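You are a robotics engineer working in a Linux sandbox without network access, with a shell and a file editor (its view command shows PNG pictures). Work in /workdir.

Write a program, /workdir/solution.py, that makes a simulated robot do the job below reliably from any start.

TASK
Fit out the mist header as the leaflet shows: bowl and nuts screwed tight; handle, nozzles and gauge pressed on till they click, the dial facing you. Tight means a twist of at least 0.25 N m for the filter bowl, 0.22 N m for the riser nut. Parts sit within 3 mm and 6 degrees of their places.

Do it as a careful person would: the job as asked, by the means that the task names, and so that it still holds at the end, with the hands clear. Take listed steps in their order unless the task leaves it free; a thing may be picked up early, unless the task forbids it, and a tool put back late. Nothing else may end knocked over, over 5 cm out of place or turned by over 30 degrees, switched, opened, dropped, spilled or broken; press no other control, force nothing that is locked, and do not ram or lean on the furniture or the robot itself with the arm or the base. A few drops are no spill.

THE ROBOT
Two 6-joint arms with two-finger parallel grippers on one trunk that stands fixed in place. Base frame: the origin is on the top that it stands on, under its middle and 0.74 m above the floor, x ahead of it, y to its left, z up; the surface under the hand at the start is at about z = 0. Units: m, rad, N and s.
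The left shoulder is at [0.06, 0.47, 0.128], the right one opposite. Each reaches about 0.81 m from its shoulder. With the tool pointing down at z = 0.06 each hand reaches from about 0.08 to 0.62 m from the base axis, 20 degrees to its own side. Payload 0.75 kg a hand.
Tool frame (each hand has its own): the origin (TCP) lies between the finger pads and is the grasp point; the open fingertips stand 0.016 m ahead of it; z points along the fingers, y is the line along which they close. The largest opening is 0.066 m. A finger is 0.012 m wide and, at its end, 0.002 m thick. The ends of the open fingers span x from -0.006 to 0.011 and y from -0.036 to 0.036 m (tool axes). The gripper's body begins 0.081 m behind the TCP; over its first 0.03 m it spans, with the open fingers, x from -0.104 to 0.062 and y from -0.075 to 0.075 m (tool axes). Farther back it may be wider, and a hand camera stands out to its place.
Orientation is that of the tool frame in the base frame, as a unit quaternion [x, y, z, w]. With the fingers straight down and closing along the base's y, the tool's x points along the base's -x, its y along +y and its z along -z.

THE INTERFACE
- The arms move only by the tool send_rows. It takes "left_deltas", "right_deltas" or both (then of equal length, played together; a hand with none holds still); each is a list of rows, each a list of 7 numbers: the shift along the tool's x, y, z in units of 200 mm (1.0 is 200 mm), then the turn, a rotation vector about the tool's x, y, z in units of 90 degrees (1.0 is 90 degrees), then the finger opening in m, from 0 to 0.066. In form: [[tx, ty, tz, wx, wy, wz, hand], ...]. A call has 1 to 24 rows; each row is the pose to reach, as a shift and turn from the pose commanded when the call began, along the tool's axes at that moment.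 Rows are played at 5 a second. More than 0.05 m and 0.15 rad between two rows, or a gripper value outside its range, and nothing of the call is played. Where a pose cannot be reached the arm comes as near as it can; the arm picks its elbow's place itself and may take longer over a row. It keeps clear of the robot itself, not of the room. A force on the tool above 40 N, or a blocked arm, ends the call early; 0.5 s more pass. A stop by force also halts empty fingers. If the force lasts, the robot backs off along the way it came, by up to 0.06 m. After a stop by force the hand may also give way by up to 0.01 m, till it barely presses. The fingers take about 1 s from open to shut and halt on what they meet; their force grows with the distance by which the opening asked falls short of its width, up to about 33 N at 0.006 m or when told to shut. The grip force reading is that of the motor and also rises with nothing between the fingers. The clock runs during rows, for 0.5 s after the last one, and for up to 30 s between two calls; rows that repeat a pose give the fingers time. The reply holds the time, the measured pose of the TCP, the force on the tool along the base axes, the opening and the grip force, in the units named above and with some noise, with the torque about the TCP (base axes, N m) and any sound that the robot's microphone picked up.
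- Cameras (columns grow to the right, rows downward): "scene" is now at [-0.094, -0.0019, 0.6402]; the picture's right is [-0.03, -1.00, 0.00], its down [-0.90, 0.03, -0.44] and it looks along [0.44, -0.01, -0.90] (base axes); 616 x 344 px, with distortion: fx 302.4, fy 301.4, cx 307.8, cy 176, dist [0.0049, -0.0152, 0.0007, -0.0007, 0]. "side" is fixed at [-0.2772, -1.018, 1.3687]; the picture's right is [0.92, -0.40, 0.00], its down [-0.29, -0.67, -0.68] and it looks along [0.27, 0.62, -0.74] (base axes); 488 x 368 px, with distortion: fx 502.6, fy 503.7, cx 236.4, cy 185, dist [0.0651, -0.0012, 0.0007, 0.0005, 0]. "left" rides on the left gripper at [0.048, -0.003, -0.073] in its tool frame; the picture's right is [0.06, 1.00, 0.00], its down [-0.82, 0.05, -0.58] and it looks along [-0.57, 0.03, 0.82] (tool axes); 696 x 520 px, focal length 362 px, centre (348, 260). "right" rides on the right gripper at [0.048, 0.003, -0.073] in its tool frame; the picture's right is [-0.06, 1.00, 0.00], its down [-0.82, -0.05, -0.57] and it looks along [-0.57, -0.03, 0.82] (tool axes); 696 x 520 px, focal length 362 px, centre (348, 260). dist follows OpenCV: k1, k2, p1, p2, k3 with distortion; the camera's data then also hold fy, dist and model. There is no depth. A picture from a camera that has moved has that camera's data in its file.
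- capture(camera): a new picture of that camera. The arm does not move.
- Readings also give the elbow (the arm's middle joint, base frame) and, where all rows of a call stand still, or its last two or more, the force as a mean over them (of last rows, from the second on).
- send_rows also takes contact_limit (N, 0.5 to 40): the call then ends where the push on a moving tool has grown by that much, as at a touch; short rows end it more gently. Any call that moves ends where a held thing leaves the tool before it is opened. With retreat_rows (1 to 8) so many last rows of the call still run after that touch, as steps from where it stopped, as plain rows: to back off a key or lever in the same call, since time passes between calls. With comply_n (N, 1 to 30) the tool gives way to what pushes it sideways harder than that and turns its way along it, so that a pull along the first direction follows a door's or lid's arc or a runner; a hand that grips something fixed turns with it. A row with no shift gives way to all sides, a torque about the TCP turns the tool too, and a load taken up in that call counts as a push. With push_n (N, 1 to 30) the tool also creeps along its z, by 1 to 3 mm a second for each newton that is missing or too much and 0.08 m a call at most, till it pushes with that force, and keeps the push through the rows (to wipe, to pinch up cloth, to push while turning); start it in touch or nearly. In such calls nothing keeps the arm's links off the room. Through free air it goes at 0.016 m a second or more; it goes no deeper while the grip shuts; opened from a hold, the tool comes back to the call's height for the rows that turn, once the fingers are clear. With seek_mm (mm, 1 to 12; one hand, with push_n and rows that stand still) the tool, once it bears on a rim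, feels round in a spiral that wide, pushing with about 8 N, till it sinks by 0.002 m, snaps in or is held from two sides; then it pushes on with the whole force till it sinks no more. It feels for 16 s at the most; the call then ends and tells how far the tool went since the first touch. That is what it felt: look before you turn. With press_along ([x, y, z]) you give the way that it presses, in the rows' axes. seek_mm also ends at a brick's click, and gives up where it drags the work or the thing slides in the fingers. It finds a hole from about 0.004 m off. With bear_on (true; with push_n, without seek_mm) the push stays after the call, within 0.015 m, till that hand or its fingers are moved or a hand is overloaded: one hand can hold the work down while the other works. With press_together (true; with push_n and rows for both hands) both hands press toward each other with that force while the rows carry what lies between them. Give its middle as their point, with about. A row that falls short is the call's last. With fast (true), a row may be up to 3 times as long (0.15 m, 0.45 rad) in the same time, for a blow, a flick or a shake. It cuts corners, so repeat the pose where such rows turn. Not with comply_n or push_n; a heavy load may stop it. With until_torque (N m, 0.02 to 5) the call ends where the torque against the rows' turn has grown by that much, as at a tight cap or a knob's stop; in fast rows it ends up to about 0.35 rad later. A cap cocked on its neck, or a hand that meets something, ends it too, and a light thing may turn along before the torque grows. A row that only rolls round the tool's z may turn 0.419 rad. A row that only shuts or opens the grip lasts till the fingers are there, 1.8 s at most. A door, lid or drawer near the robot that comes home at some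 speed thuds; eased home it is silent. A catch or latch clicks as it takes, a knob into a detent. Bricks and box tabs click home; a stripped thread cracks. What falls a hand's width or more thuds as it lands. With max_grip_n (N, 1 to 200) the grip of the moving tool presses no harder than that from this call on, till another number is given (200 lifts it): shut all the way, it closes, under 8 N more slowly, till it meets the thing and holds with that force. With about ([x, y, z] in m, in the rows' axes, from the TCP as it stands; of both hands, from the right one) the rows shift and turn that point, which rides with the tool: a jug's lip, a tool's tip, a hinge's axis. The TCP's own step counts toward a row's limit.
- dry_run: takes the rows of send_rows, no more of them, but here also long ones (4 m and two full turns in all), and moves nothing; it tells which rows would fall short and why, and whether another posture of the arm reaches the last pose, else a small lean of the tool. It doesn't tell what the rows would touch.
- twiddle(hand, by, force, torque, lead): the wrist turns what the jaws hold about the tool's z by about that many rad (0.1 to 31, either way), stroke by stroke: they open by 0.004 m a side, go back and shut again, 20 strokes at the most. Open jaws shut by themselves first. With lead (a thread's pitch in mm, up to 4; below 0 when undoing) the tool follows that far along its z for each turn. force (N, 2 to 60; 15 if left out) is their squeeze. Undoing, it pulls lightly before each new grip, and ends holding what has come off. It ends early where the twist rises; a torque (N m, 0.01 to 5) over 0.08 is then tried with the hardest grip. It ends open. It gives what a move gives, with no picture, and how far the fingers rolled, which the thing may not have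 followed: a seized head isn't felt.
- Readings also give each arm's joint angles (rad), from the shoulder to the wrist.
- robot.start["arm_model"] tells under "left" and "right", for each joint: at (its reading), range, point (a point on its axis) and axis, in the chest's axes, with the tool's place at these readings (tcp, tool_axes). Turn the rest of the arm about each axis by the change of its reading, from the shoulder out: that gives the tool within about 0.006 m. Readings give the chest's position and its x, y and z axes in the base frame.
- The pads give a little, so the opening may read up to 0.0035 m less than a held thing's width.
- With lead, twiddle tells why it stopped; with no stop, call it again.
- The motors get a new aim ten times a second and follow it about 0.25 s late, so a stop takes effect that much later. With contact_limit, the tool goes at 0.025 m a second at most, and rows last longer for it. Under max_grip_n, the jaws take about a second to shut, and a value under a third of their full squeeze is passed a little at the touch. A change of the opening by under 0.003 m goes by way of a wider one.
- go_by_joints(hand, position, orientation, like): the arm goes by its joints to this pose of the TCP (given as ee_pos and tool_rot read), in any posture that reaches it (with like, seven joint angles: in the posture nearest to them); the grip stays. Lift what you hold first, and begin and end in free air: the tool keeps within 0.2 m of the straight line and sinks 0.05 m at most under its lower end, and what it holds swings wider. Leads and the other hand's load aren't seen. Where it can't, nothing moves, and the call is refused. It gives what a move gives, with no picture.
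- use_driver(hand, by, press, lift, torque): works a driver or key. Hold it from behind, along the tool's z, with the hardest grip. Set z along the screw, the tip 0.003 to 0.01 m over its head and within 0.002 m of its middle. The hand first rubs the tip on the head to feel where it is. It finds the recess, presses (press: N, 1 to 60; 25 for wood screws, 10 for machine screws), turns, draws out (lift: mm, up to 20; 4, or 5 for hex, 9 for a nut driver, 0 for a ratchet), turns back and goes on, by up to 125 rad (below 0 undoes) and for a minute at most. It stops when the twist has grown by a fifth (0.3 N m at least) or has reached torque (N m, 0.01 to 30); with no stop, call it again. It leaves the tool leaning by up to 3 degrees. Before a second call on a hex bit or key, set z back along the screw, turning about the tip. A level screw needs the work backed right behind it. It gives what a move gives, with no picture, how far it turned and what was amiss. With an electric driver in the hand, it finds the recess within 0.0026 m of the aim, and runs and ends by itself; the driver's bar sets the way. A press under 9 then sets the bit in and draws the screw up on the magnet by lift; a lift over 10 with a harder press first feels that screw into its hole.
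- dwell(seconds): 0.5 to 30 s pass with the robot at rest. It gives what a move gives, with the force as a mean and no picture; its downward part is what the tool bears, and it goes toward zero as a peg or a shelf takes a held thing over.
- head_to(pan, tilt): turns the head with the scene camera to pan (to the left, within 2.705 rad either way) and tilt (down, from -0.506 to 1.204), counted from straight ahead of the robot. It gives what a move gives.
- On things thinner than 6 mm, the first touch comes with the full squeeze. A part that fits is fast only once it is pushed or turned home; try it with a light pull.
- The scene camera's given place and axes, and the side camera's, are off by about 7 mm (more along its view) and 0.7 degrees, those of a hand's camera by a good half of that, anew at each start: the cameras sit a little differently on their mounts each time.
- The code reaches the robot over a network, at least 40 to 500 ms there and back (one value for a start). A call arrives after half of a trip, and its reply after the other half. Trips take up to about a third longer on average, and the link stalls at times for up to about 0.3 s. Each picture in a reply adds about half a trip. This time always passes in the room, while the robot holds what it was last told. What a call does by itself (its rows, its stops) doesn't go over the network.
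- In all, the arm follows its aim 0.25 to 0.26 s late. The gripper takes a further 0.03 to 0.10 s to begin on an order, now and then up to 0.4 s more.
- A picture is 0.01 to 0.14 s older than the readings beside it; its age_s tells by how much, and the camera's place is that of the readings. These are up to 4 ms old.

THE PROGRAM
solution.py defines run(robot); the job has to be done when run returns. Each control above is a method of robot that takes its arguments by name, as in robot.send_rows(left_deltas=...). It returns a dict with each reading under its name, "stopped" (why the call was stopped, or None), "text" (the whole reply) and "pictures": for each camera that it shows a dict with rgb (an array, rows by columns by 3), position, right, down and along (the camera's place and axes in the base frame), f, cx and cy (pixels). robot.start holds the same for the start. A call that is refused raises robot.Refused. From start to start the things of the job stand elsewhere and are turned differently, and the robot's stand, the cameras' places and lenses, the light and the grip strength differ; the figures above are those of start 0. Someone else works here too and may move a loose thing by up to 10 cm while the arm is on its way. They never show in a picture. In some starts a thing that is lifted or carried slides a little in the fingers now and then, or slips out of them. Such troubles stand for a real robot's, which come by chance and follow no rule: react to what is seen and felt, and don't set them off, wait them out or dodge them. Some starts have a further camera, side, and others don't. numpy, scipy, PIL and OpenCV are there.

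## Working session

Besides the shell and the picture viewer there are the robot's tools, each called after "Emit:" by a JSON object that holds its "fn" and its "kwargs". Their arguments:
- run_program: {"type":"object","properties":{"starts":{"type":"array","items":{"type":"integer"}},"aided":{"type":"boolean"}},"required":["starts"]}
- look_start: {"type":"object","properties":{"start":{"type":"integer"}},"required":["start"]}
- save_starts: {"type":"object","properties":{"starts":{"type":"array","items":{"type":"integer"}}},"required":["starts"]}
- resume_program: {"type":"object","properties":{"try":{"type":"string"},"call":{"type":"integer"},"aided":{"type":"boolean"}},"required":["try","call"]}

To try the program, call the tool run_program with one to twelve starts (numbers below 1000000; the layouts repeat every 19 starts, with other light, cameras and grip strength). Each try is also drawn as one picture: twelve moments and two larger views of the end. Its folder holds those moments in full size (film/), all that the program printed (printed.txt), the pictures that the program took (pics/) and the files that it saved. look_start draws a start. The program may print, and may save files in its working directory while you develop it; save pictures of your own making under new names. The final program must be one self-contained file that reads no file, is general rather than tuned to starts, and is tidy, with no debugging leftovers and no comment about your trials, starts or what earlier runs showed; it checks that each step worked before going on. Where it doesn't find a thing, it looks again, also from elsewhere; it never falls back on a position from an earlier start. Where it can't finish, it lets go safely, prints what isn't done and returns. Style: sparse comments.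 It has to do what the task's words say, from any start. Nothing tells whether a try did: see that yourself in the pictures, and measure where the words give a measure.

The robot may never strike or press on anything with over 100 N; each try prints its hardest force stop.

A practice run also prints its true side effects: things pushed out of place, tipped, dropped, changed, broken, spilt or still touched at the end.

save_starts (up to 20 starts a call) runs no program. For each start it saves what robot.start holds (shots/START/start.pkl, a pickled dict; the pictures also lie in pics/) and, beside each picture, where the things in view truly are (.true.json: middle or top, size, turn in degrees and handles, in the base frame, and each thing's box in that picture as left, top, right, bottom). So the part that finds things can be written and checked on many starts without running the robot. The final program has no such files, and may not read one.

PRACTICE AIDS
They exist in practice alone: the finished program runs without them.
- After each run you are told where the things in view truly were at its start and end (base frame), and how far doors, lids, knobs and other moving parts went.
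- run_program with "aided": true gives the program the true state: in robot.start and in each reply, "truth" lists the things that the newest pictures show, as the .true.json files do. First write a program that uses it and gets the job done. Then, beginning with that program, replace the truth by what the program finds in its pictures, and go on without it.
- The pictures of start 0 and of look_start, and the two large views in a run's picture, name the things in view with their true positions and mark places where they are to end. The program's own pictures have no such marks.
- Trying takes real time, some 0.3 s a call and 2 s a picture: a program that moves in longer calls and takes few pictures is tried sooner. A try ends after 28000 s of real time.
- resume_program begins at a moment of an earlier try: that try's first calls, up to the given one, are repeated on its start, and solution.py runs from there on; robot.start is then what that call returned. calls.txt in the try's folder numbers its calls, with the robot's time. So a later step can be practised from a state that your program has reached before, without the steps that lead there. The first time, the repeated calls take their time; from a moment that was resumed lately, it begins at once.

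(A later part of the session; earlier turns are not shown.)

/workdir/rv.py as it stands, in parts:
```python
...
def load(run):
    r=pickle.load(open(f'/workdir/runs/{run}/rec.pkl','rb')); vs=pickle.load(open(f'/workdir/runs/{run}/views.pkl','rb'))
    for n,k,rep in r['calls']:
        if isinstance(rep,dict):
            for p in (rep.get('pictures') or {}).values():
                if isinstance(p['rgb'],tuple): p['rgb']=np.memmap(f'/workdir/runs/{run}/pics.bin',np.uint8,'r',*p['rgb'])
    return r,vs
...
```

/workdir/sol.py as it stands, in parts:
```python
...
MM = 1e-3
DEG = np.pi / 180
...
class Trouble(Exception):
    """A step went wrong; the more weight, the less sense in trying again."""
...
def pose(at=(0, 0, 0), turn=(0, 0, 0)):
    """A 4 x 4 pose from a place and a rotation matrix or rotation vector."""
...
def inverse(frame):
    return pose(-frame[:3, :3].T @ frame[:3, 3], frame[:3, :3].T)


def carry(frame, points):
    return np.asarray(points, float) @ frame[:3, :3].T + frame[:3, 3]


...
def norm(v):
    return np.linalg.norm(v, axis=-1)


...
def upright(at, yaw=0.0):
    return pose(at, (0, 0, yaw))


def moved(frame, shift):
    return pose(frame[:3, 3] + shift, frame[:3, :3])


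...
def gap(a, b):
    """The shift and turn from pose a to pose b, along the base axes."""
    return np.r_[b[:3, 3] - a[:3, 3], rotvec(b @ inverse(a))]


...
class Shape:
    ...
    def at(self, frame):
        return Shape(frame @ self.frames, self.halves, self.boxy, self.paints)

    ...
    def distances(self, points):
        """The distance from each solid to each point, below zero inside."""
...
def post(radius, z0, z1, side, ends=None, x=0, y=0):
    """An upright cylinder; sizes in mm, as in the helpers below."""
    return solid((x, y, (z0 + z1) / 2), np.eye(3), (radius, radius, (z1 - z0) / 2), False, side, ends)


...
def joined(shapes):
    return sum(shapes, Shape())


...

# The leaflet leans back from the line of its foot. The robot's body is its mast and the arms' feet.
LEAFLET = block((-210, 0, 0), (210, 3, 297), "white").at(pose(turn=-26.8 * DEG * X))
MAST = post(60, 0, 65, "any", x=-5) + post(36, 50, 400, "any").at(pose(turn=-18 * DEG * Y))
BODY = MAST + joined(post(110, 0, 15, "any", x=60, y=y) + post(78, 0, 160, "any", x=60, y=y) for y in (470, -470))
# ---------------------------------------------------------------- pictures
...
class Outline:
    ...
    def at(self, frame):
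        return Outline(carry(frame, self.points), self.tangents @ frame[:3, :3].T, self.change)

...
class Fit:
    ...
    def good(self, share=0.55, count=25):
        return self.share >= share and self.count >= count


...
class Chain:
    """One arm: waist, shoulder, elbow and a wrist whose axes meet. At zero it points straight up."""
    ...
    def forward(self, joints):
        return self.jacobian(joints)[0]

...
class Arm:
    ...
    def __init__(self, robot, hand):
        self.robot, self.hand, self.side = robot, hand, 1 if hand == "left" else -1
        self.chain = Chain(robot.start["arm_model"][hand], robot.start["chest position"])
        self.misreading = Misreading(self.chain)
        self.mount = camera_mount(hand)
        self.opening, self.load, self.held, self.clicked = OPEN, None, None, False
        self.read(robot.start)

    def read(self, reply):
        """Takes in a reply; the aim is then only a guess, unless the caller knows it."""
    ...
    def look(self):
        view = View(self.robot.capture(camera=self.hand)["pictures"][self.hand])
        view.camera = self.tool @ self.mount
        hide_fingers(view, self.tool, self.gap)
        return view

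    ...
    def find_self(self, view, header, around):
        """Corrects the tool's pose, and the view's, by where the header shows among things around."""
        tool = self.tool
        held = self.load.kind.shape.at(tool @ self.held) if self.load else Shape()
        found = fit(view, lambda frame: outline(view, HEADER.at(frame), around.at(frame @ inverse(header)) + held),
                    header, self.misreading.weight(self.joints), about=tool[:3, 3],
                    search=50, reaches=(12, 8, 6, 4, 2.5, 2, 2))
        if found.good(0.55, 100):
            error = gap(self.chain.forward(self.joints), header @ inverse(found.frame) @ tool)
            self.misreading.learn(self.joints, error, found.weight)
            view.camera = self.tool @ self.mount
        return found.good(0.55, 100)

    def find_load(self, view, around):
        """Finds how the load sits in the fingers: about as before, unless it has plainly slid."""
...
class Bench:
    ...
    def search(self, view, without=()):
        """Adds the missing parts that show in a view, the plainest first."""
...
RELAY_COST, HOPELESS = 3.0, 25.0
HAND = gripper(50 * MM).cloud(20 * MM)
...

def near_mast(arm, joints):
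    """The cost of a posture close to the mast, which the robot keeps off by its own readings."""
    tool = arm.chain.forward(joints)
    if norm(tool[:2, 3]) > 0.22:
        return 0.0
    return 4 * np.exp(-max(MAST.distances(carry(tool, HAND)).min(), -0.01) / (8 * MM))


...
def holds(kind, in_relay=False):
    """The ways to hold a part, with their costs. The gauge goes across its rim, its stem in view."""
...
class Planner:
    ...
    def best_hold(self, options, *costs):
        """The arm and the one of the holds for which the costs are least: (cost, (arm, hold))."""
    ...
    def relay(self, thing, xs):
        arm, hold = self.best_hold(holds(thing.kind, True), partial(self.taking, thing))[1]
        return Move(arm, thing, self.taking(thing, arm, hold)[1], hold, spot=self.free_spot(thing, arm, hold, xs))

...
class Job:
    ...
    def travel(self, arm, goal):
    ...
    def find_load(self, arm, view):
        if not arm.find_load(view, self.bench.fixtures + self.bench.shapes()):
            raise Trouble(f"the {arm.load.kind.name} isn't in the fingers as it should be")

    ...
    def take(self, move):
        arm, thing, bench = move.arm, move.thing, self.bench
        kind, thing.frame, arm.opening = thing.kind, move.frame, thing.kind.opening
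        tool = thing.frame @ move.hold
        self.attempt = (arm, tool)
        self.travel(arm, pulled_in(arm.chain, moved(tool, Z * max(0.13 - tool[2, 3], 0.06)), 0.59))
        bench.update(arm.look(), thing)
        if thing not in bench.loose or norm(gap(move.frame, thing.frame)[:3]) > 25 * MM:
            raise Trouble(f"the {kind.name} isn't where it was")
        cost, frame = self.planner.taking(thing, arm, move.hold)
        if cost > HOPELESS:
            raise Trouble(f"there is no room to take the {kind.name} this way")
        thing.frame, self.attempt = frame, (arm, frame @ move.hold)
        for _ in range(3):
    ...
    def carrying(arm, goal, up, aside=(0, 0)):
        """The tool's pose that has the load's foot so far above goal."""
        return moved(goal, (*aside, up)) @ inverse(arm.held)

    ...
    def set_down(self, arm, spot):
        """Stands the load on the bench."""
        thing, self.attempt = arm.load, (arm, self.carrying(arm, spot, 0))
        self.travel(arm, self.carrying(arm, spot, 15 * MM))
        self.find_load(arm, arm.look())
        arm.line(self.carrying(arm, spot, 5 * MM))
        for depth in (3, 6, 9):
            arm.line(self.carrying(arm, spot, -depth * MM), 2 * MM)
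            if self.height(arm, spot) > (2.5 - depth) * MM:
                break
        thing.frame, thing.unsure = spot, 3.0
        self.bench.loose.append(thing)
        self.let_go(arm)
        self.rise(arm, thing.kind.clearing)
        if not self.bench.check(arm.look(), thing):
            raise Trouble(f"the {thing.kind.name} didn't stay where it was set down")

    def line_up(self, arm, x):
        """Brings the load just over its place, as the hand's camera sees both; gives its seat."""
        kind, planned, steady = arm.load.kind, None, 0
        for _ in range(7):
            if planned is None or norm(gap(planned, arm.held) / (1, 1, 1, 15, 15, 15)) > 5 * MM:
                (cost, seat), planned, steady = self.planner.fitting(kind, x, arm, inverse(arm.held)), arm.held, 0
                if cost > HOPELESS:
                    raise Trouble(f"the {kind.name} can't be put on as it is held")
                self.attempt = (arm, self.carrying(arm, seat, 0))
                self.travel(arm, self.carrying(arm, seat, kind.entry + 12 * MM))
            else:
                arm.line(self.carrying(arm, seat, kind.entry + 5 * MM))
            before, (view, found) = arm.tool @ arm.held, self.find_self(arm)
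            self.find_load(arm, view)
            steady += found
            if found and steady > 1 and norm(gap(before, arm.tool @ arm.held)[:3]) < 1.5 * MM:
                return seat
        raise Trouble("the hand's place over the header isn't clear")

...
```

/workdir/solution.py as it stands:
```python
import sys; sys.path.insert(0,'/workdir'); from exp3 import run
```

View /workdir/view/a.png

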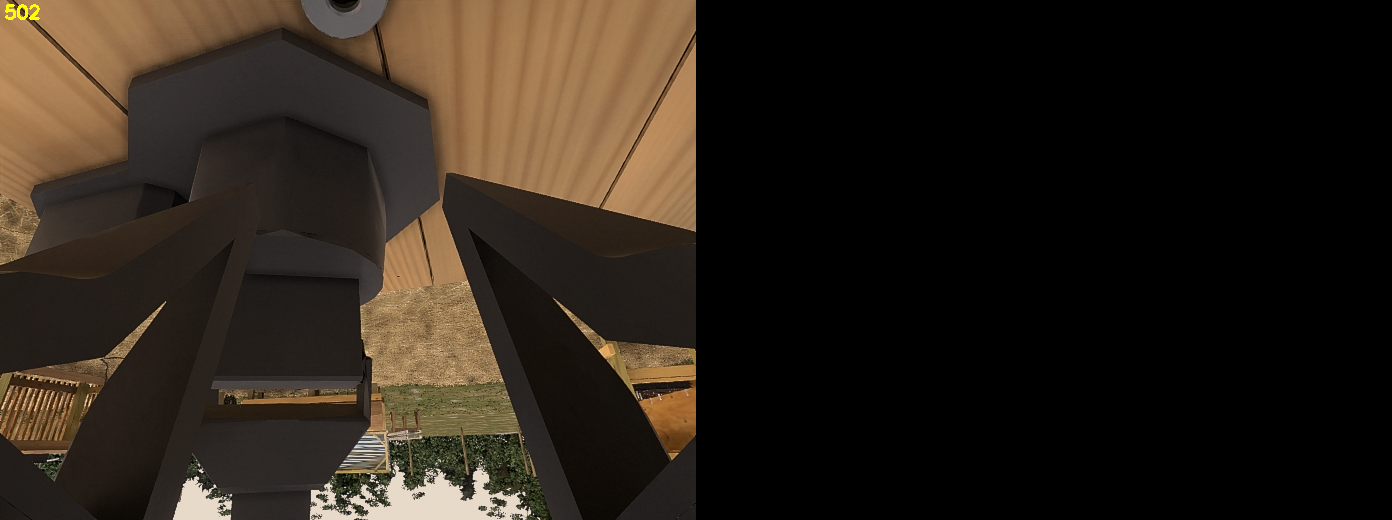

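```bash
cd /workdir && echo "import sys; sys.path.insert(0,'/workdir'); from dev import run" > solution.py; cat > dry.py <<'E'
from sol import *
import pickle,re,collections
np.set_printoptions(precision=3,suppress=True,linewidth=170)
D=pickle.load(open('runs/024_start0/dry.pkl','rb'))
print(collections.Counter(re.sub(r'[\d.]+','#',d[3])[:110] for d in D).most_common(5))
st=pickle.load(open('shots/0/start.pkl','rb'))
ch={h:Chain(st['arm_model'][h],st['chest position']) for h in('left','right')}
rows=[]
for h,t,j,txt in D:
    if 'row 1' in txt or 'row 2' in txt or txt.startswith('REF'): continue
    bad='robot\'s body' in txt
    if not bad and 'every row' not in txt: continue
    short=float(re.search(r'short by ([\d.]+)',txt).group(1)) if bad else 0
    rows.append((t,j,bad,short))
print(len(rows),sum(r[2] for r in rows))
bad=np.array([r[2] for r in rows]); c=ch['right']
def best(d):
    o=np.argsort(d); e=np.cumsum(~bad[o])+(bad.sum()-np.cumsum(bad[o])); return e.min(),d[o][e.argmin()],d[bad].max()
for r1,r2,top in product((70,90,110),(50,60,70,80),(110,130,160,190)):
    B=post(r1,0,15,'any',x=60,y=-470)+post(r2,0,top,'any',x=60,y=-470)
    d=np.array([B.distances(carry(t,HAND)).min() for t,j,_,_ in rows]); b=best(d)
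    if b[0]<40: print(r1,r2,top,b)
print('elbow',best(-np.array([r[1][2] for r in rows])))
B=post(110,0,15,'any',x=60,y=-470)+post(78,0,160,'any',x=60,y=-470)
d=np.array([B.distances(carry(t,HAND)).min() for t,j,_,_ in rows])
for lo in np.arange(-.04,.06,.01): m=(d>=lo)&(d<lo+.01); print('%.2f'%lo,m.sum(),bad[m].sum())
for (t,j,b,s),x in zip(rows,d):
    if b and x>.012: print('%.3f'%x,carry(inverse(upright(c.shoulder*(1,1,0),j[0])),t[:3,3]),j,s)
E
python3 dry.py | head -70
```

```text
[('every row is in reach', 588), ("right hand would fall short: row # (row #: the arm would meet the robot's body; short by # m and # rad; no cle", 93), ('right hand would fall short: row #, # (row #: joint # at its end (# is at the shoulder); short by # m and # ra', 19)]
681 93
70 50 110 (np.int64(39), np.float64(0.01851544615481942), np.float64(0.05923358305733652))
70 80 110 (np.int64(38), np.float64(0.011620177749236904), np.float64(0.029233583057336518))
90 50 110 (np.int64(39), np.float64(0.01851544615481942), np.float64(0.05923358305733652))
90 80 110 (np.int64(38), np.float64(0.011620177749236904), np.float64(0.029233583057336518))
110 80 110 (np.int64(38), np.float64(0.011620177749236904), np.float64(0.029233583057336518))
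elbow (np.int64(44), np.float64(-2.5367504864849746), np.float64(-2.3441033167711627))
-0.04 15 15
-0.03 28 22
-0.02 35 13
-0.01 38 16
0.00 46 8
0.01 30 3
0.02 44 2
0.03 52 0
0.04 36 0
0.05 43 0
0.017 [0.149 0.06  0.025] [ 0.569  0.048  2.388  0.351  1.054 -2.588] 0.011
0.014 [0.159 0.041 0.024] [ 0.014 -0.073  2.448  0.262  0.922 -2.328] 0.01
0.021 [0.161 0.009 0.035] [ 0.286 -0.191  2.464  0.059  0.92   0.707] 0.005
0.014 [ 0.124 -0.005  0.09 ] [ 1.62  -0.291  2.344 -0.023  1.362 -0.076] 0.004
0.021 [ 0.144 -0.035  0.068] [ 0.805 -0.18   2.355 -0.19   1.218  2.593] 0.007
```

```bash
cd /workdir && cat > ed.py <<'E'
def sub(f,a,b,n=1):
    s=open('/workdir/src/'+f).read(); assert s.count(a)==n,(f,a,s.count(a)); open('/workdir/src/'+f,'w').write(s.replace(a,b))
E
python3 - <<'E'
from ed import sub
sub('c_parts.py','''MAST = post(60, 0, 65, "any", x=-5) + post(36, 50, 400, "any").at(pose(turn=-18 * DEG * Y))
BODY = MAST + joined(post(110, 0, 15, "any", x=60, y=y) + post(78, 0, 160, "any", x=60, y=y) for y in (470, -470))''',
'''BODY = joined([post(60, 0, 65, "any", x=-5), post(36, 50, 400, "any").at(pose(turn=-18 * DEG * Y))]
              + [post(110, 0, 15, "any", x=60, y=y) + post(78, 0, 160, "any", x=60, y=y) for y in (470, -470)])''')
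sub('k_plan.py','''def near_mast(arm, joints):
    """The cost of a posture close to the mast, which the robot keeps off by its own readings."""
    tool = arm.chain.forward(joints)
    if norm(tool[:2, 3]) > 0.22:
        return 0.0
    return 4 * np.exp(-max(MAST.distances(carry(tool, HAND)).min(), -0.01) / (8 * MM))
''','''def near_body(arm, joints):
    """The cost of a posture close to the robot's body, which it keeps off by its own readings."""
    tool = arm.chain.forward(joints)
    if min(norm(tool[:2, 3]), norm(tool[:2, 3] - arm.chain.shoulder[:2])) > 0.22:
        return 0.0
    return 4 * np.exp(-max(BODY.distances(carry(tool, HAND)).min(), -0.01) / (9 * MM))
''')
sub('k_plan.py','near_mast(','near_body(',3)
sub('l_job.py','moved(tool, Z * max(0.13 - tool[2, 3], 0.06))','tool @ pose(-Z * max(0.13 - tool[2, 3], 0.06))')
sub('i_arm.py','''        if found.good(0.55, 100):
            error''','''        seen = found.good(0.55, 100) or found.good(0.7, 50)
        if seen:
            error''')
sub('i_arm.py','        return found.good(0.55, 100)\n','        return seen\n')
sub('l_job.py','''            if found and steady > 1 and norm(gap(before, arm.tool @ arm.held)[:3]) < 1.5 * MM:
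                return seat
''','''            if not found:
                self.planner.shunned.append(self.attempt)
                planned = None
            elif steady > 1 and norm(gap(before, arm.tool @ arm.held)[:3]) < 1.5 * MM:
                return seat
''')
sub('l_job.py','''        self.travel(arm, self.carrying(arm, spot, 15 * MM))
        self.find_load(arm, arm.look())
''','''        self.travel(arm, self.carrying(arm, spot, 15 * MM))
        with suppress(Trouble):
            self.find_load(arm, arm.look())
''')
sub('k_plan.py','''        arm, hold = self.best_hold(holds(thing.kind, True), partial(self.taking, thing))[1]
        return''','''        cost, choice = self.best_hold(holds(thing.kind, True), partial(self.taking, thing))
        if cost > HOPELESS:
            raise Trouble(f"there is no room to take the {thing.kind.name}")
        arm, hold = choice
        return''')
E
python3 build.py; awk 'length>120{print FILENAME": "FNR": "length}' src/*.py; python3 -m pyflakes sol.py 2>&1 | head; grep -c "" sol.py; for n in $(grep -oP "^\s*def \K\w+" sol.py | sort -u); do c=$(grep -cw $n sol.py); [ $c -lt 2 ] && echo unused $n; done; for n in $(grep -oP "^[A-Z_, ]+(?= =)" sol.py | tr -d ,); do c=$(grep -cw $n sol.py); [ $c -lt 2 ] && echo unused $n; done
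```

```text
src/j_bench.py: 82: 150
src/j_bench.py: 85: 124
src/k_plan.py: 158: 123
python3.13: No module named pyflakes
1900
unused __add__
unused on_level
```

```bash
cd /workdir && ls && cat mode; wc -l src/*.py && cat build.py && cat ed.py
```

```text
Hs.pkl
__pycache__
a.txt
b.txt
ba0.pkl
ba0.py
body.py
build.py
bundle.py
cal2.py
cal3.py
calfing.py
calfing2.py
calhdr.py
calhdr2.py
calparts.py
col.py
data.py
dev.py
dry.py
ed.py
exp1.py
exp2.py
exp3.py
exp4.py
fake.py
fing.pkl
fr.py
grip.py
h.txt
h1.pkl
h2.pkl
hdr.pkl
hdrviews.pkl
hdrviews.py
held.sh
kin.pkl
kin1.py
kin2.py
kin3.py
lag.py
lag2.py
lag3.py
lag4.py
lag5.py
lag6.py
lag7.py
lagrows.pkl
loads.py
loose.sh
mode
mont.py
needle.py
partviews.pkl
partviews.py
pics
plan0.py
plan1.py
plot.py
proto.py
rec.py
runs
rv.py
s1.pkl
s2.pkl
shots
sol.py
solution.py
src
src_old
src_v1
src_v2
src_v3
start0
surv.py
t1.py
t10.py
t11.py
t12.py
t13.py
t14.py
t15.py
t16.py
t17.py
t18.py
t2.py
t3.py
t4.py
t5.py
t6.py
t7.py
t8.py
t9.py
truth.py
view
viz.py
   96 src/a_geom.py
  158 src/b_shape.py
   86 src/c_parts.py
  163 src/d_view.py
   65 src/e_fit.py
   95 src/f_kin.py
   53 src/g_fingers.py
  140 src/h_find.py
  195 src/i_arm.py
  146 src/j_bench.py
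  289 src/k_plan.py
  414 src/l_job.py
 1900 total
import glob,sys
src=''.join(open(f).read() for f in sorted(glob.glob('/workdir/src/*.py')))
open('/workdir/sol.py','w').write(src.rstrip()+'\n')
if len(sys.argv)>1: open('/workdir/solution.py','w').write(src.rstrip()+'\n')
def sub(f,a,b,n=1):
    s=open('/workdir/src/'+f).read(); assert s.count(a)==n,(f,a,s.count(a)); open('/workdir/src/'+f,'w').write(s.replace(a,b))
```

```bash
cd /workdir && cat src/l_job.py
```

```text
# ---------------------------------------------------------------- the job

THREAD = 6 * np.pi


class Job:
    def __init__(self, robot):
        self.robot, self.arms = robot, [Arm(robot, hand) for hand in ("left", "right")]
        self.bench = self.planner = self.busy = self.attempt = self.unchecked = None
        self.todo = {kind: list(xs) for kind, xs in STEPS.items()}

    # ---- getting about

    def travel(self, arm, goal):
        if self.busy not in (None, arm):
            self.park(self.busy)
        self.busy = arm
        if not arm.sure:
            arm.regain_aim()
        arm.play(route(arm, goal, self.bench.cloud() if self.bench else np.zeros((0, 3))))
        arm.set_aim(arm.aim)

    def park(self, arm):
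        self.travel(arm, pose((0.2, 0.52 * arm.side, 0.3), DOWN))
        self.busy = None

    def rise(self, arm, height):
        """Lifts the tool straight, as far as it reaches."""
        goal = moved(arm.tool, height * Z) if arm.load else backed(arm.tool, height)
        path = reachable(arm.straight(arm.tool, goal, 8 * MM))
        if path:
            arm.play(path)

    # ---- looking

    def scene_view(self, pan, tilt=1.05):
        self.robot.head_to(pan=pan, tilt=tilt)
        view = View(self.robot.capture(camera="scene")["pictures"]["scene"], unsure=8)
        view.free = uncovered(view, joined(arm.shape for arm in self.arms)) > 0
        return view

    def find_header(self):
        for pan, tilt in ((0, 1.05), (0.25, 0.95), (-0.25, 1.15)):
            view = self.scene_view(pan, tilt)
            header = spot_header(view)
            leaflet = None if header is None else spot_leaflet(view, header)
            if leaflet is not None:
                self.bench = Bench(header, leaflet)
                self.planner = Planner(self.bench, self.arms)
                return self.bench.search(view)
        raise Trouble("the header and its leaflet weren't found")

    def hover(self, arm, at, yaw):
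        self.travel(arm, pulled_in(arm.chain, upright(at, yaw) @ pose(turn=DOWN), 0.57))

    def calibrate(self, arm):
        """Learns how the arm misreads, from views of the header in several postures."""
        mounted, found = arm.find_mount(self.robot.start["pictures"][arm.hand]), 0
        if not mounted and not arm.find_mount(self.robot.capture(camera=arm.hand)["pictures"][arm.hand]):
            raise Trouble(f"the {arm.hand} fingers weren't found in their camera")
        for x, yaw, z in ((60, 0, 0.2), (150, -50, 0.17), (150, 35, 0.16), (100, -20, 0.22), (200, 0, 0.2)):
            self.hover(arm, carry(self.bench.header, (-x * arm.side * MM, -0.02, z)), yaw * arm.side * DEG)
            view, seen = self.find_self(arm)
            if seen:
                found += 1
                self.bench.update(view)
            if found == 3:
                return
        raise Trouble(f"the {arm.hand} hand's camera didn't find the header")

    def survey(self, kinds):
        """Looks from more and more places till no part of these kinds is missing."""
        def views():
            if self.busy:
                self.park(self.busy)
            for pan in (0, 0.5, -0.5):
                yield self.scene_view(pan)
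            for x, y in ((0.42, 0.18), (0.12, 0.15), (0.42, 0.42), (0.25, 0.05)):
                for arm in self.arms:
                    self.hover(arm, (x, y * arm.side, 0.25), np.pi * (x < 0.2) * 0.6 * -arm.side)
                    yield arm.look()

        looks = views()
        while any(self.bench.missing(kind) > 0 for kind in kinds) and (view := next(looks, None)):
            self.bench.update(view)

    def find_load(self, arm, view):
        if not arm.find_load(view, self.bench.fixtures + self.bench.shapes()):
            raise Trouble(f"the {arm.load.kind.name} isn't in the fingers as it should be")

    def find_self(self, arm):
        view = arm.look()
        return view, arm.find_self(view, self.bench.header, self.bench.shapes())

    # ---- handling a part

    def take(self, move):
        arm, thing, bench = move.arm, move.thing, self.bench
        kind, thing.frame, arm.opening = thing.kind, move.frame, thing.kind.opening
        tool = thing.frame @ move.hold
        self.attempt = (arm, tool)
        self.travel(arm, pulled_in(arm.chain, tool @ pose(-Z * max(0.13 - tool[2, 3], 0.06)), 0.59))
        bench.update(arm.look(), thing)
        if thing not in bench.loose or norm(gap(move.frame, thing.frame)[:3]) > 25 * MM:
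            raise Trouble(f"the {kind.name} isn't where it was")
        cost, frame = self.planner.taking(thing, arm, move.hold)
        if cost > HOPELESS:
            raise Trouble(f"there is no room to take the {kind.name} this way")
        thing.frame, self.attempt = frame, (arm, frame @ move.hold)
        for _ in range(3):
            before = thing.frame
            self.travel(arm, backed(before @ move.hold, kind.clearing))
            if not bench.check(arm.look(), thing, rise=1.0):
                if thing in bench.loose:
                    bench.loose.remove(thing)
                raise Trouble(f"the {kind.name} isn't where it was")
            if norm(gap(before, thing.frame)[:2]) < 3 * MM:
                break
        tool = thing.frame @ move.hold
        if room(gripper(kind.opening), tool, bench.cloud(thing)).min() < -2 * MM:
            raise Trouble(f"there is no room to take the {kind.name} this way")
        arm.settle(backed(tool, kind.clearing - 4 * MM), 1.5 * MM)
        arm.line(tool)
        if arm.settle(tool, 1 * MM) > 3 * MM:
            raise Trouble(f"the fingers didn't get round the {kind.name}")
        self.grip(arm, kind)
        held = inverse(arm.tool) @ thing.frame
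        arm.load, arm.held = thing, moved(held, -carry(held, kind.grip * Z) * Y)
        bench.loose.remove(thing)
        self.rise(arm, 30 * MM)
        self.find_load(arm, arm.look())

    @staticmethod
    def grip(arm, kind):
        arm.fingers(0.0)
        if not -4 * MM < arm.gap - kind.width < 2.5 * MM:
            raise Trouble(f"the fingers didn't get hold of the {kind.name}")

    @staticmethod
    def height(arm, goal):
        return (arm.tool @ arm.held)[2, 3] - goal[2, 3]

    @staticmethod
    def carrying(arm, goal, up, aside=(0, 0)):
        """The tool's pose that has the load's foot so far above goal."""
        return moved(goal, (*aside, up)) @ inverse(arm.held)

    @staticmethod
    def let_go(arm):
        thing, arm.load = arm.load, None
        arm.relax()
        arm.fingers(thing.kind.opening)

    def set_down(self, arm, spot):
        """Stands the load on the bench."""
        thing, self.attempt = arm.load, (arm, self.carrying(arm, spot, 0))
        self.travel(arm, self.carrying(arm, spot, 15 * MM))
        with suppress(Trouble):
            self.find_load(arm, arm.look())
        arm.line(self.carrying(arm, spot, 5 * MM))
        for depth in (3, 6, 9):
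            arm.line(self.carrying(arm, spot, -depth * MM), 2 * MM)
            if self.height(arm, spot) > (2.5 - depth) * MM:
                break
        thing.frame, thing.unsure = spot, 3.0
        self.bench.loose.append(thing)
        self.let_go(arm)
        self.rise(arm, thing.kind.clearing)
        if not self.bench.check(arm.look(), thing):
            raise Trouble(f"the {thing.kind.name} didn't stay where it was set down")

    def line_up(self, arm, x):
        """Brings the load just over its place, as the hand's camera sees both; gives its seat."""
        kind, planned, steady = arm.load.kind, None, 0
        for _ in range(7):
            if planned is None or norm(gap(planned, arm.held) / (1, 1, 1, 15, 15, 15)) > 5 * MM:
                (cost, seat), planned, steady = self.planner.fitting(kind, x, arm, inverse(arm.held)), arm.held, 0
                if cost > HOPELESS:
                    raise Trouble(f"the {kind.name} can't be put on as it is held")
                self.attempt = (arm, self.carrying(arm, seat, 0))
                self.travel(arm, self.carrying(arm, seat, kind.entry + 12 * MM))
            else:
                arm.line(self.carrying(arm, seat, kind.entry + 5 * MM))
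            before, (view, found) = arm.tool @ arm.held, self.find_self(arm)
            self.find_load(arm, view)
            steady += found
            if not found:
                self.planner.shunned.append(self.attempt)
                planned = None
            elif steady > 1 and norm(gap(before, arm.tool @ arm.held)[:3]) < 1.5 * MM:
                return seat
        raise Trouble("the hand's place over the header isn't clear")

    def lower(self, arm, seat, tries):
        """Slides the load down as far as it goes freely; where it catches, tries a little aside."""
        kind, free = arm.load.kind, arm.load.kind.travel + 2 * MM
        for n in tries:
            aside = 0.8 * MM * np.sqrt(n) * np.array([np.cos(2.4 * n), np.sin(2.4 * n)])
            above = self.carrying(arm, seat, min(self.height(arm, seat) + 4 * MM, kind.entry + 3 * MM), aside)
            if n != tries[0]:
                arm.line(above)
            arm.settle(above, 0.7 * MM)
            lag, patience = 0.0, (4 if kind is GAUGE else 6) * MM
            while (now := self.height(arm, seat)) > free and lag < patience:
                aim = max(now - 9 * MM, min(kind.travel - 3 * MM, now - patience - 1 * MM))
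                arm.line(self.carrying(arm, seat, aim, aside), 4 * MM)
                lag = self.height(arm, seat) - aim
            if now <= free:
                return True
        return False

    def press(self, arm, seat):
        """Presses the load on, harder and harder, till it clicks and is home."""
        aim = self.height(arm, seat)
        for _ in range(14):
            aim -= 3 * MM
            arm.play([arm.solve(self.carrying(arm, seat, aim))])
            if arm.force[2] > (16 if arm.clicked else 30) or self.height(arm, seat) < -5 * MM:
                break
        return arm.clicked

    def put_on(self, arm, x):
        """Leaves the load at the place x, home or resting on its thread. One that slips may land there too."""
        thing, kind, arm.clicked = arm.load, arm.load.kind, False
        try:
            for tries in np.arange(16).reshape(4, 4):
                seat = self.line_up(arm, x)
                if self.lower(arm, seat, tries) and (not kind.clicks or self.press(arm, seat)):
                    self.let_go(arm)
                    break
                arm.line(self.carrying(arm, seat, kind.entry + 8 * MM))
            else:
                raise Trouble(f"the {kind.name} didn't go on")
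        finally:
            if not arm.load:
                thing.frame = moved(self.bench.seat(kind, x), Z * kind.thread)
                self.bench.fitted.append(thing)
                self.unchecked = (thing, x)
        self.rise(arm, kind.entry + 12 * MM if kind is NUT else kind.clearing)

    def tighten(self, thing, seat):
        """Turns a part on its thread, stroke by stroke, till it is tight in two grips from different sides."""
        kind, running, tight, stalls, stuck = thing.kind, [], 0, 0, False
        arm, tilt, low, high, entrance = self.planner.stroke(kind, seat)

        def tool(yaw, up=0.0):
            return moved(seat, Z * (kind.thread * max(1 - thing.turned / THREAD, 0) + up)) @ turning(kind, yaw, tilt)

        def swing(start, end, step=0.13, up=0.0, **options):
            yaws = np.linspace(start, end, int(abs(end - start) / step) + 2)[1:]
            return arm.play([arm.solve(tool(yaw, up)) for yaw in yaws], **options)

        def stroke(start, near):
            """Turns till the stroke ends or something holds it; gives the yaw, if it stuck, and if on the twist."""
            yaw, offset, stopped, twist = start, gap(tool(start), arm.tool)[:2], False, 0.0
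            while yaw > low + 0.02 and twist < kind.tight + 0.09 and not stopped:
                left, testing = THREAD - 0.25 - thing.turned, tight and start - yaw < 0.3
                step = min(0.025 if testing or twist > 0.05 else 0.08 if near else np.clip(left, 0.08, 1), yaw - low)
                stopped = not swing(yaw, yaw - step, 0.1, -2 * MM, **({"until_torque": 0.2} if step > 0.1 else {}))
                went = step - wrap(yaw_of(arm.tool @ inverse(tool(yaw - step))))
                yaw, thing.turned = yaw - (went if stopped else step), thing.turned + went
                twist = -arm.torque @ arm.tool[:3, 2] - np.median(running or [0.1])
                if twist < 0.08 and not stopped and not testing:
                    running.append(-arm.torque @ arm.tool[:3, 2])
                stopped |= norm(gap(tool(yaw), arm.tool)[:2] - offset) > 4 * MM
            return yaw, stopped or twist >= kind.tight + 0.09, twist >= kind.tight + 0.09

        yaw, above = entrance, kind.entry if kind is NUT else kind.clearing
        arm.opening, self.attempt = kind.width + 10 * MM, (arm, tool(yaw))
        self.travel(arm, tool(yaw, above))
        self.find_self(arm)
        arm.settle(tool(yaw, above - 4 * MM), 1.5 * MM)
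        arm.line(tool(yaw))
        while tight < 2 and stalls < 10 and thing.turned < 1.6 * THREAD:
            near = thing.turned > THREAD - 0.3
            start = min(high, max(yaw, low + 1.2)) if near else high
            if stuck:
                start = min(high, max(yaw + 0.7, low + 1.2)) if yaw + 0.4 < high else max(yaw - 0.5, low + 0.2)
            swing(yaw, start)
            self.grip(arm, kind)
            yaw, stuck, twisted = stroke(start, near)
            if start - yaw >= 0.3:
                tight = int(twisted)
            elif stuck:
                tight, stalls = tight + twisted, stalls + 1
                if start == high and thing.turned < THREAD - 1:
                    high = max(high - 0.3, (low + high) / 2)
            arm.relax()
            arm.fingers(kind.width + 10 * MM)
            if not arm.sure:
                arm.regain_aim()
        swing(yaw, entrance)
        self.rise(arm, above + 8 * MM)
        if tight < 2:
            raise Trouble(f"the {kind.name} didn't come tight")
        thing.frame = seat

    def confirm(self, arm, thing):
        """Makes sure that a part just put on is where it should be; else it counts as loose or lost."""
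        kind, seen = thing.kind, None
        for yaw in (None, 0.5, -0.5, 1.2):
            if yaw is not None:
                self.hover(arm, thing.frame[:3, 3] + Z * (kind.height + 0.04), yaw * arm.side)
            view, placed = self.find_self(arm)
            found = self.bench.match(view, thing, 2, rise=3, lean=2)
            miss = gap(*(frame @ pose(Z * kind.height / 2) for frame in (thing.frame, found.frame)))
            if found.good(0.4) and norm(miss[:3]) < 4 * MM and norm(miss[3:]) < 6 * DEG:
                return
            if placed and found.good(0.6):
                seen = found.frame
        self.bench.fitted.remove(thing)
        self.unchecked = None
        if seen is not None:
            self.bench.loose.append(Thing(kind, seen))
        raise Trouble(f"the {kind.name} isn't on the header as it should be")

    # ---- the steps

    def fetch(self, move):
        self.take(move)
        if move.x is None:
            self.set_down(move.arm, move.spot)
        else:
            self.put_on(move.arm, move.x)

    def fit_next(self, kind):
        """Takes the next part of a kind one carry further, and finishes it once it is on."""
        if not self.unchecked:
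            self.survey([kind])
            if not any(thing.kind is kind for thing in self.bench.loose):
                raise Trouble(f"no {kind.name} was found", weight=3)
            self.fetch(self.planner.next_move(kind, self.todo[kind]))
        if self.unchecked:
            thing, x = self.unchecked
            if kind.tight and thing.frame[2, 3] > kind.seat + 1 * MM:
                if not thing.turned:
                    self.confirm(self.busy, thing)
                self.tighten(thing, self.bench.seat(kind, x))
            self.confirm(self.busy, thing)
            self.todo[kind].remove(x)
            self.unchecked = self.attempt = None
            self.planner.shunned.clear()

    def fit_one(self, kind):
        count = len(self.todo[kind])
        for _ in range(4):
            self.fit_next(kind)
            if len(self.todo[kind]) < count:
                return
        raise Trouble(f"the {kind.name} can't be brought to its place", weight=3)

    def make_room(self):
        """Moves the parts that would be hard to get at later."""
        for thing in list(self.bench.loose):
            if thing in self.bench.loose and self.planner.hemmed_in(thing):
                self.fetch(self.planner.relay(thing, STEPS[thing.kind]))

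    def persist(self, step, *arguments, patience=6):
        """Does a step, and begins it anew after trouble as long as patience lasts."""
        while True:
            try:
                return step(*arguments)
            except Trouble as trouble:
                patience -= trouble.weight
                self.recover()
                if patience <= 0:
                    raise

    def prepare(self):
        for arm in self.arms:
            self.persist(self.park, arm)
        self.persist(self.find_header, patience=2)
        for arm in self.arms:
            self.persist(self.calibrate, arm, patience=3)
        self.persist(self.survey, STEPS)
        with suppress(Trouble):
            self.persist(self.make_room, patience=3)

    def assemble(self):
        for kind, xs in self.todo.items():
            while xs:
                self.persist(self.fit_one, kind, patience=8)

    def recover(self):
        """Frees the working hand after trouble, and takes it up out of the way."""
        arm = self.busy
        for _ in range(3 if arm and self.planner else 0):
            with suppress(Trouble):
                if self.attempt:
                    self.planner.shunned.append(self.attempt)
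                    self.attempt = None
                arm.regain_aim()
                if arm.load:
                    self.rise(arm, 30 * MM)
                    thing = arm.load
                    spot = self.planner.free_spot(thing, arm, inverse(arm.held), STEPS[thing.kind])
                    return self.set_down(arm, spot)
                arm.fingers(min(max(arm.opening, arm.gap + 12 * MM), OPEN))
                return self.rise(arm, 80 * MM)


def run(robot):
    job = Job(robot)
    try:
        job.prepare()
        job.assemble()
    except (Trouble, robot.Refused) as trouble:
        left = ", ".join(f"{len(xs)} {kind.name}" for kind, xs in job.todo.items() if xs)
        print(f"Stopped: {trouble}. Not fitted: {left}.")
    else:
        print("All parts are fitted.")
    if job.busy:
        with suppress(Trouble, robot.Refused):
            job.persist(job.park, job.busy, patience=3)
```

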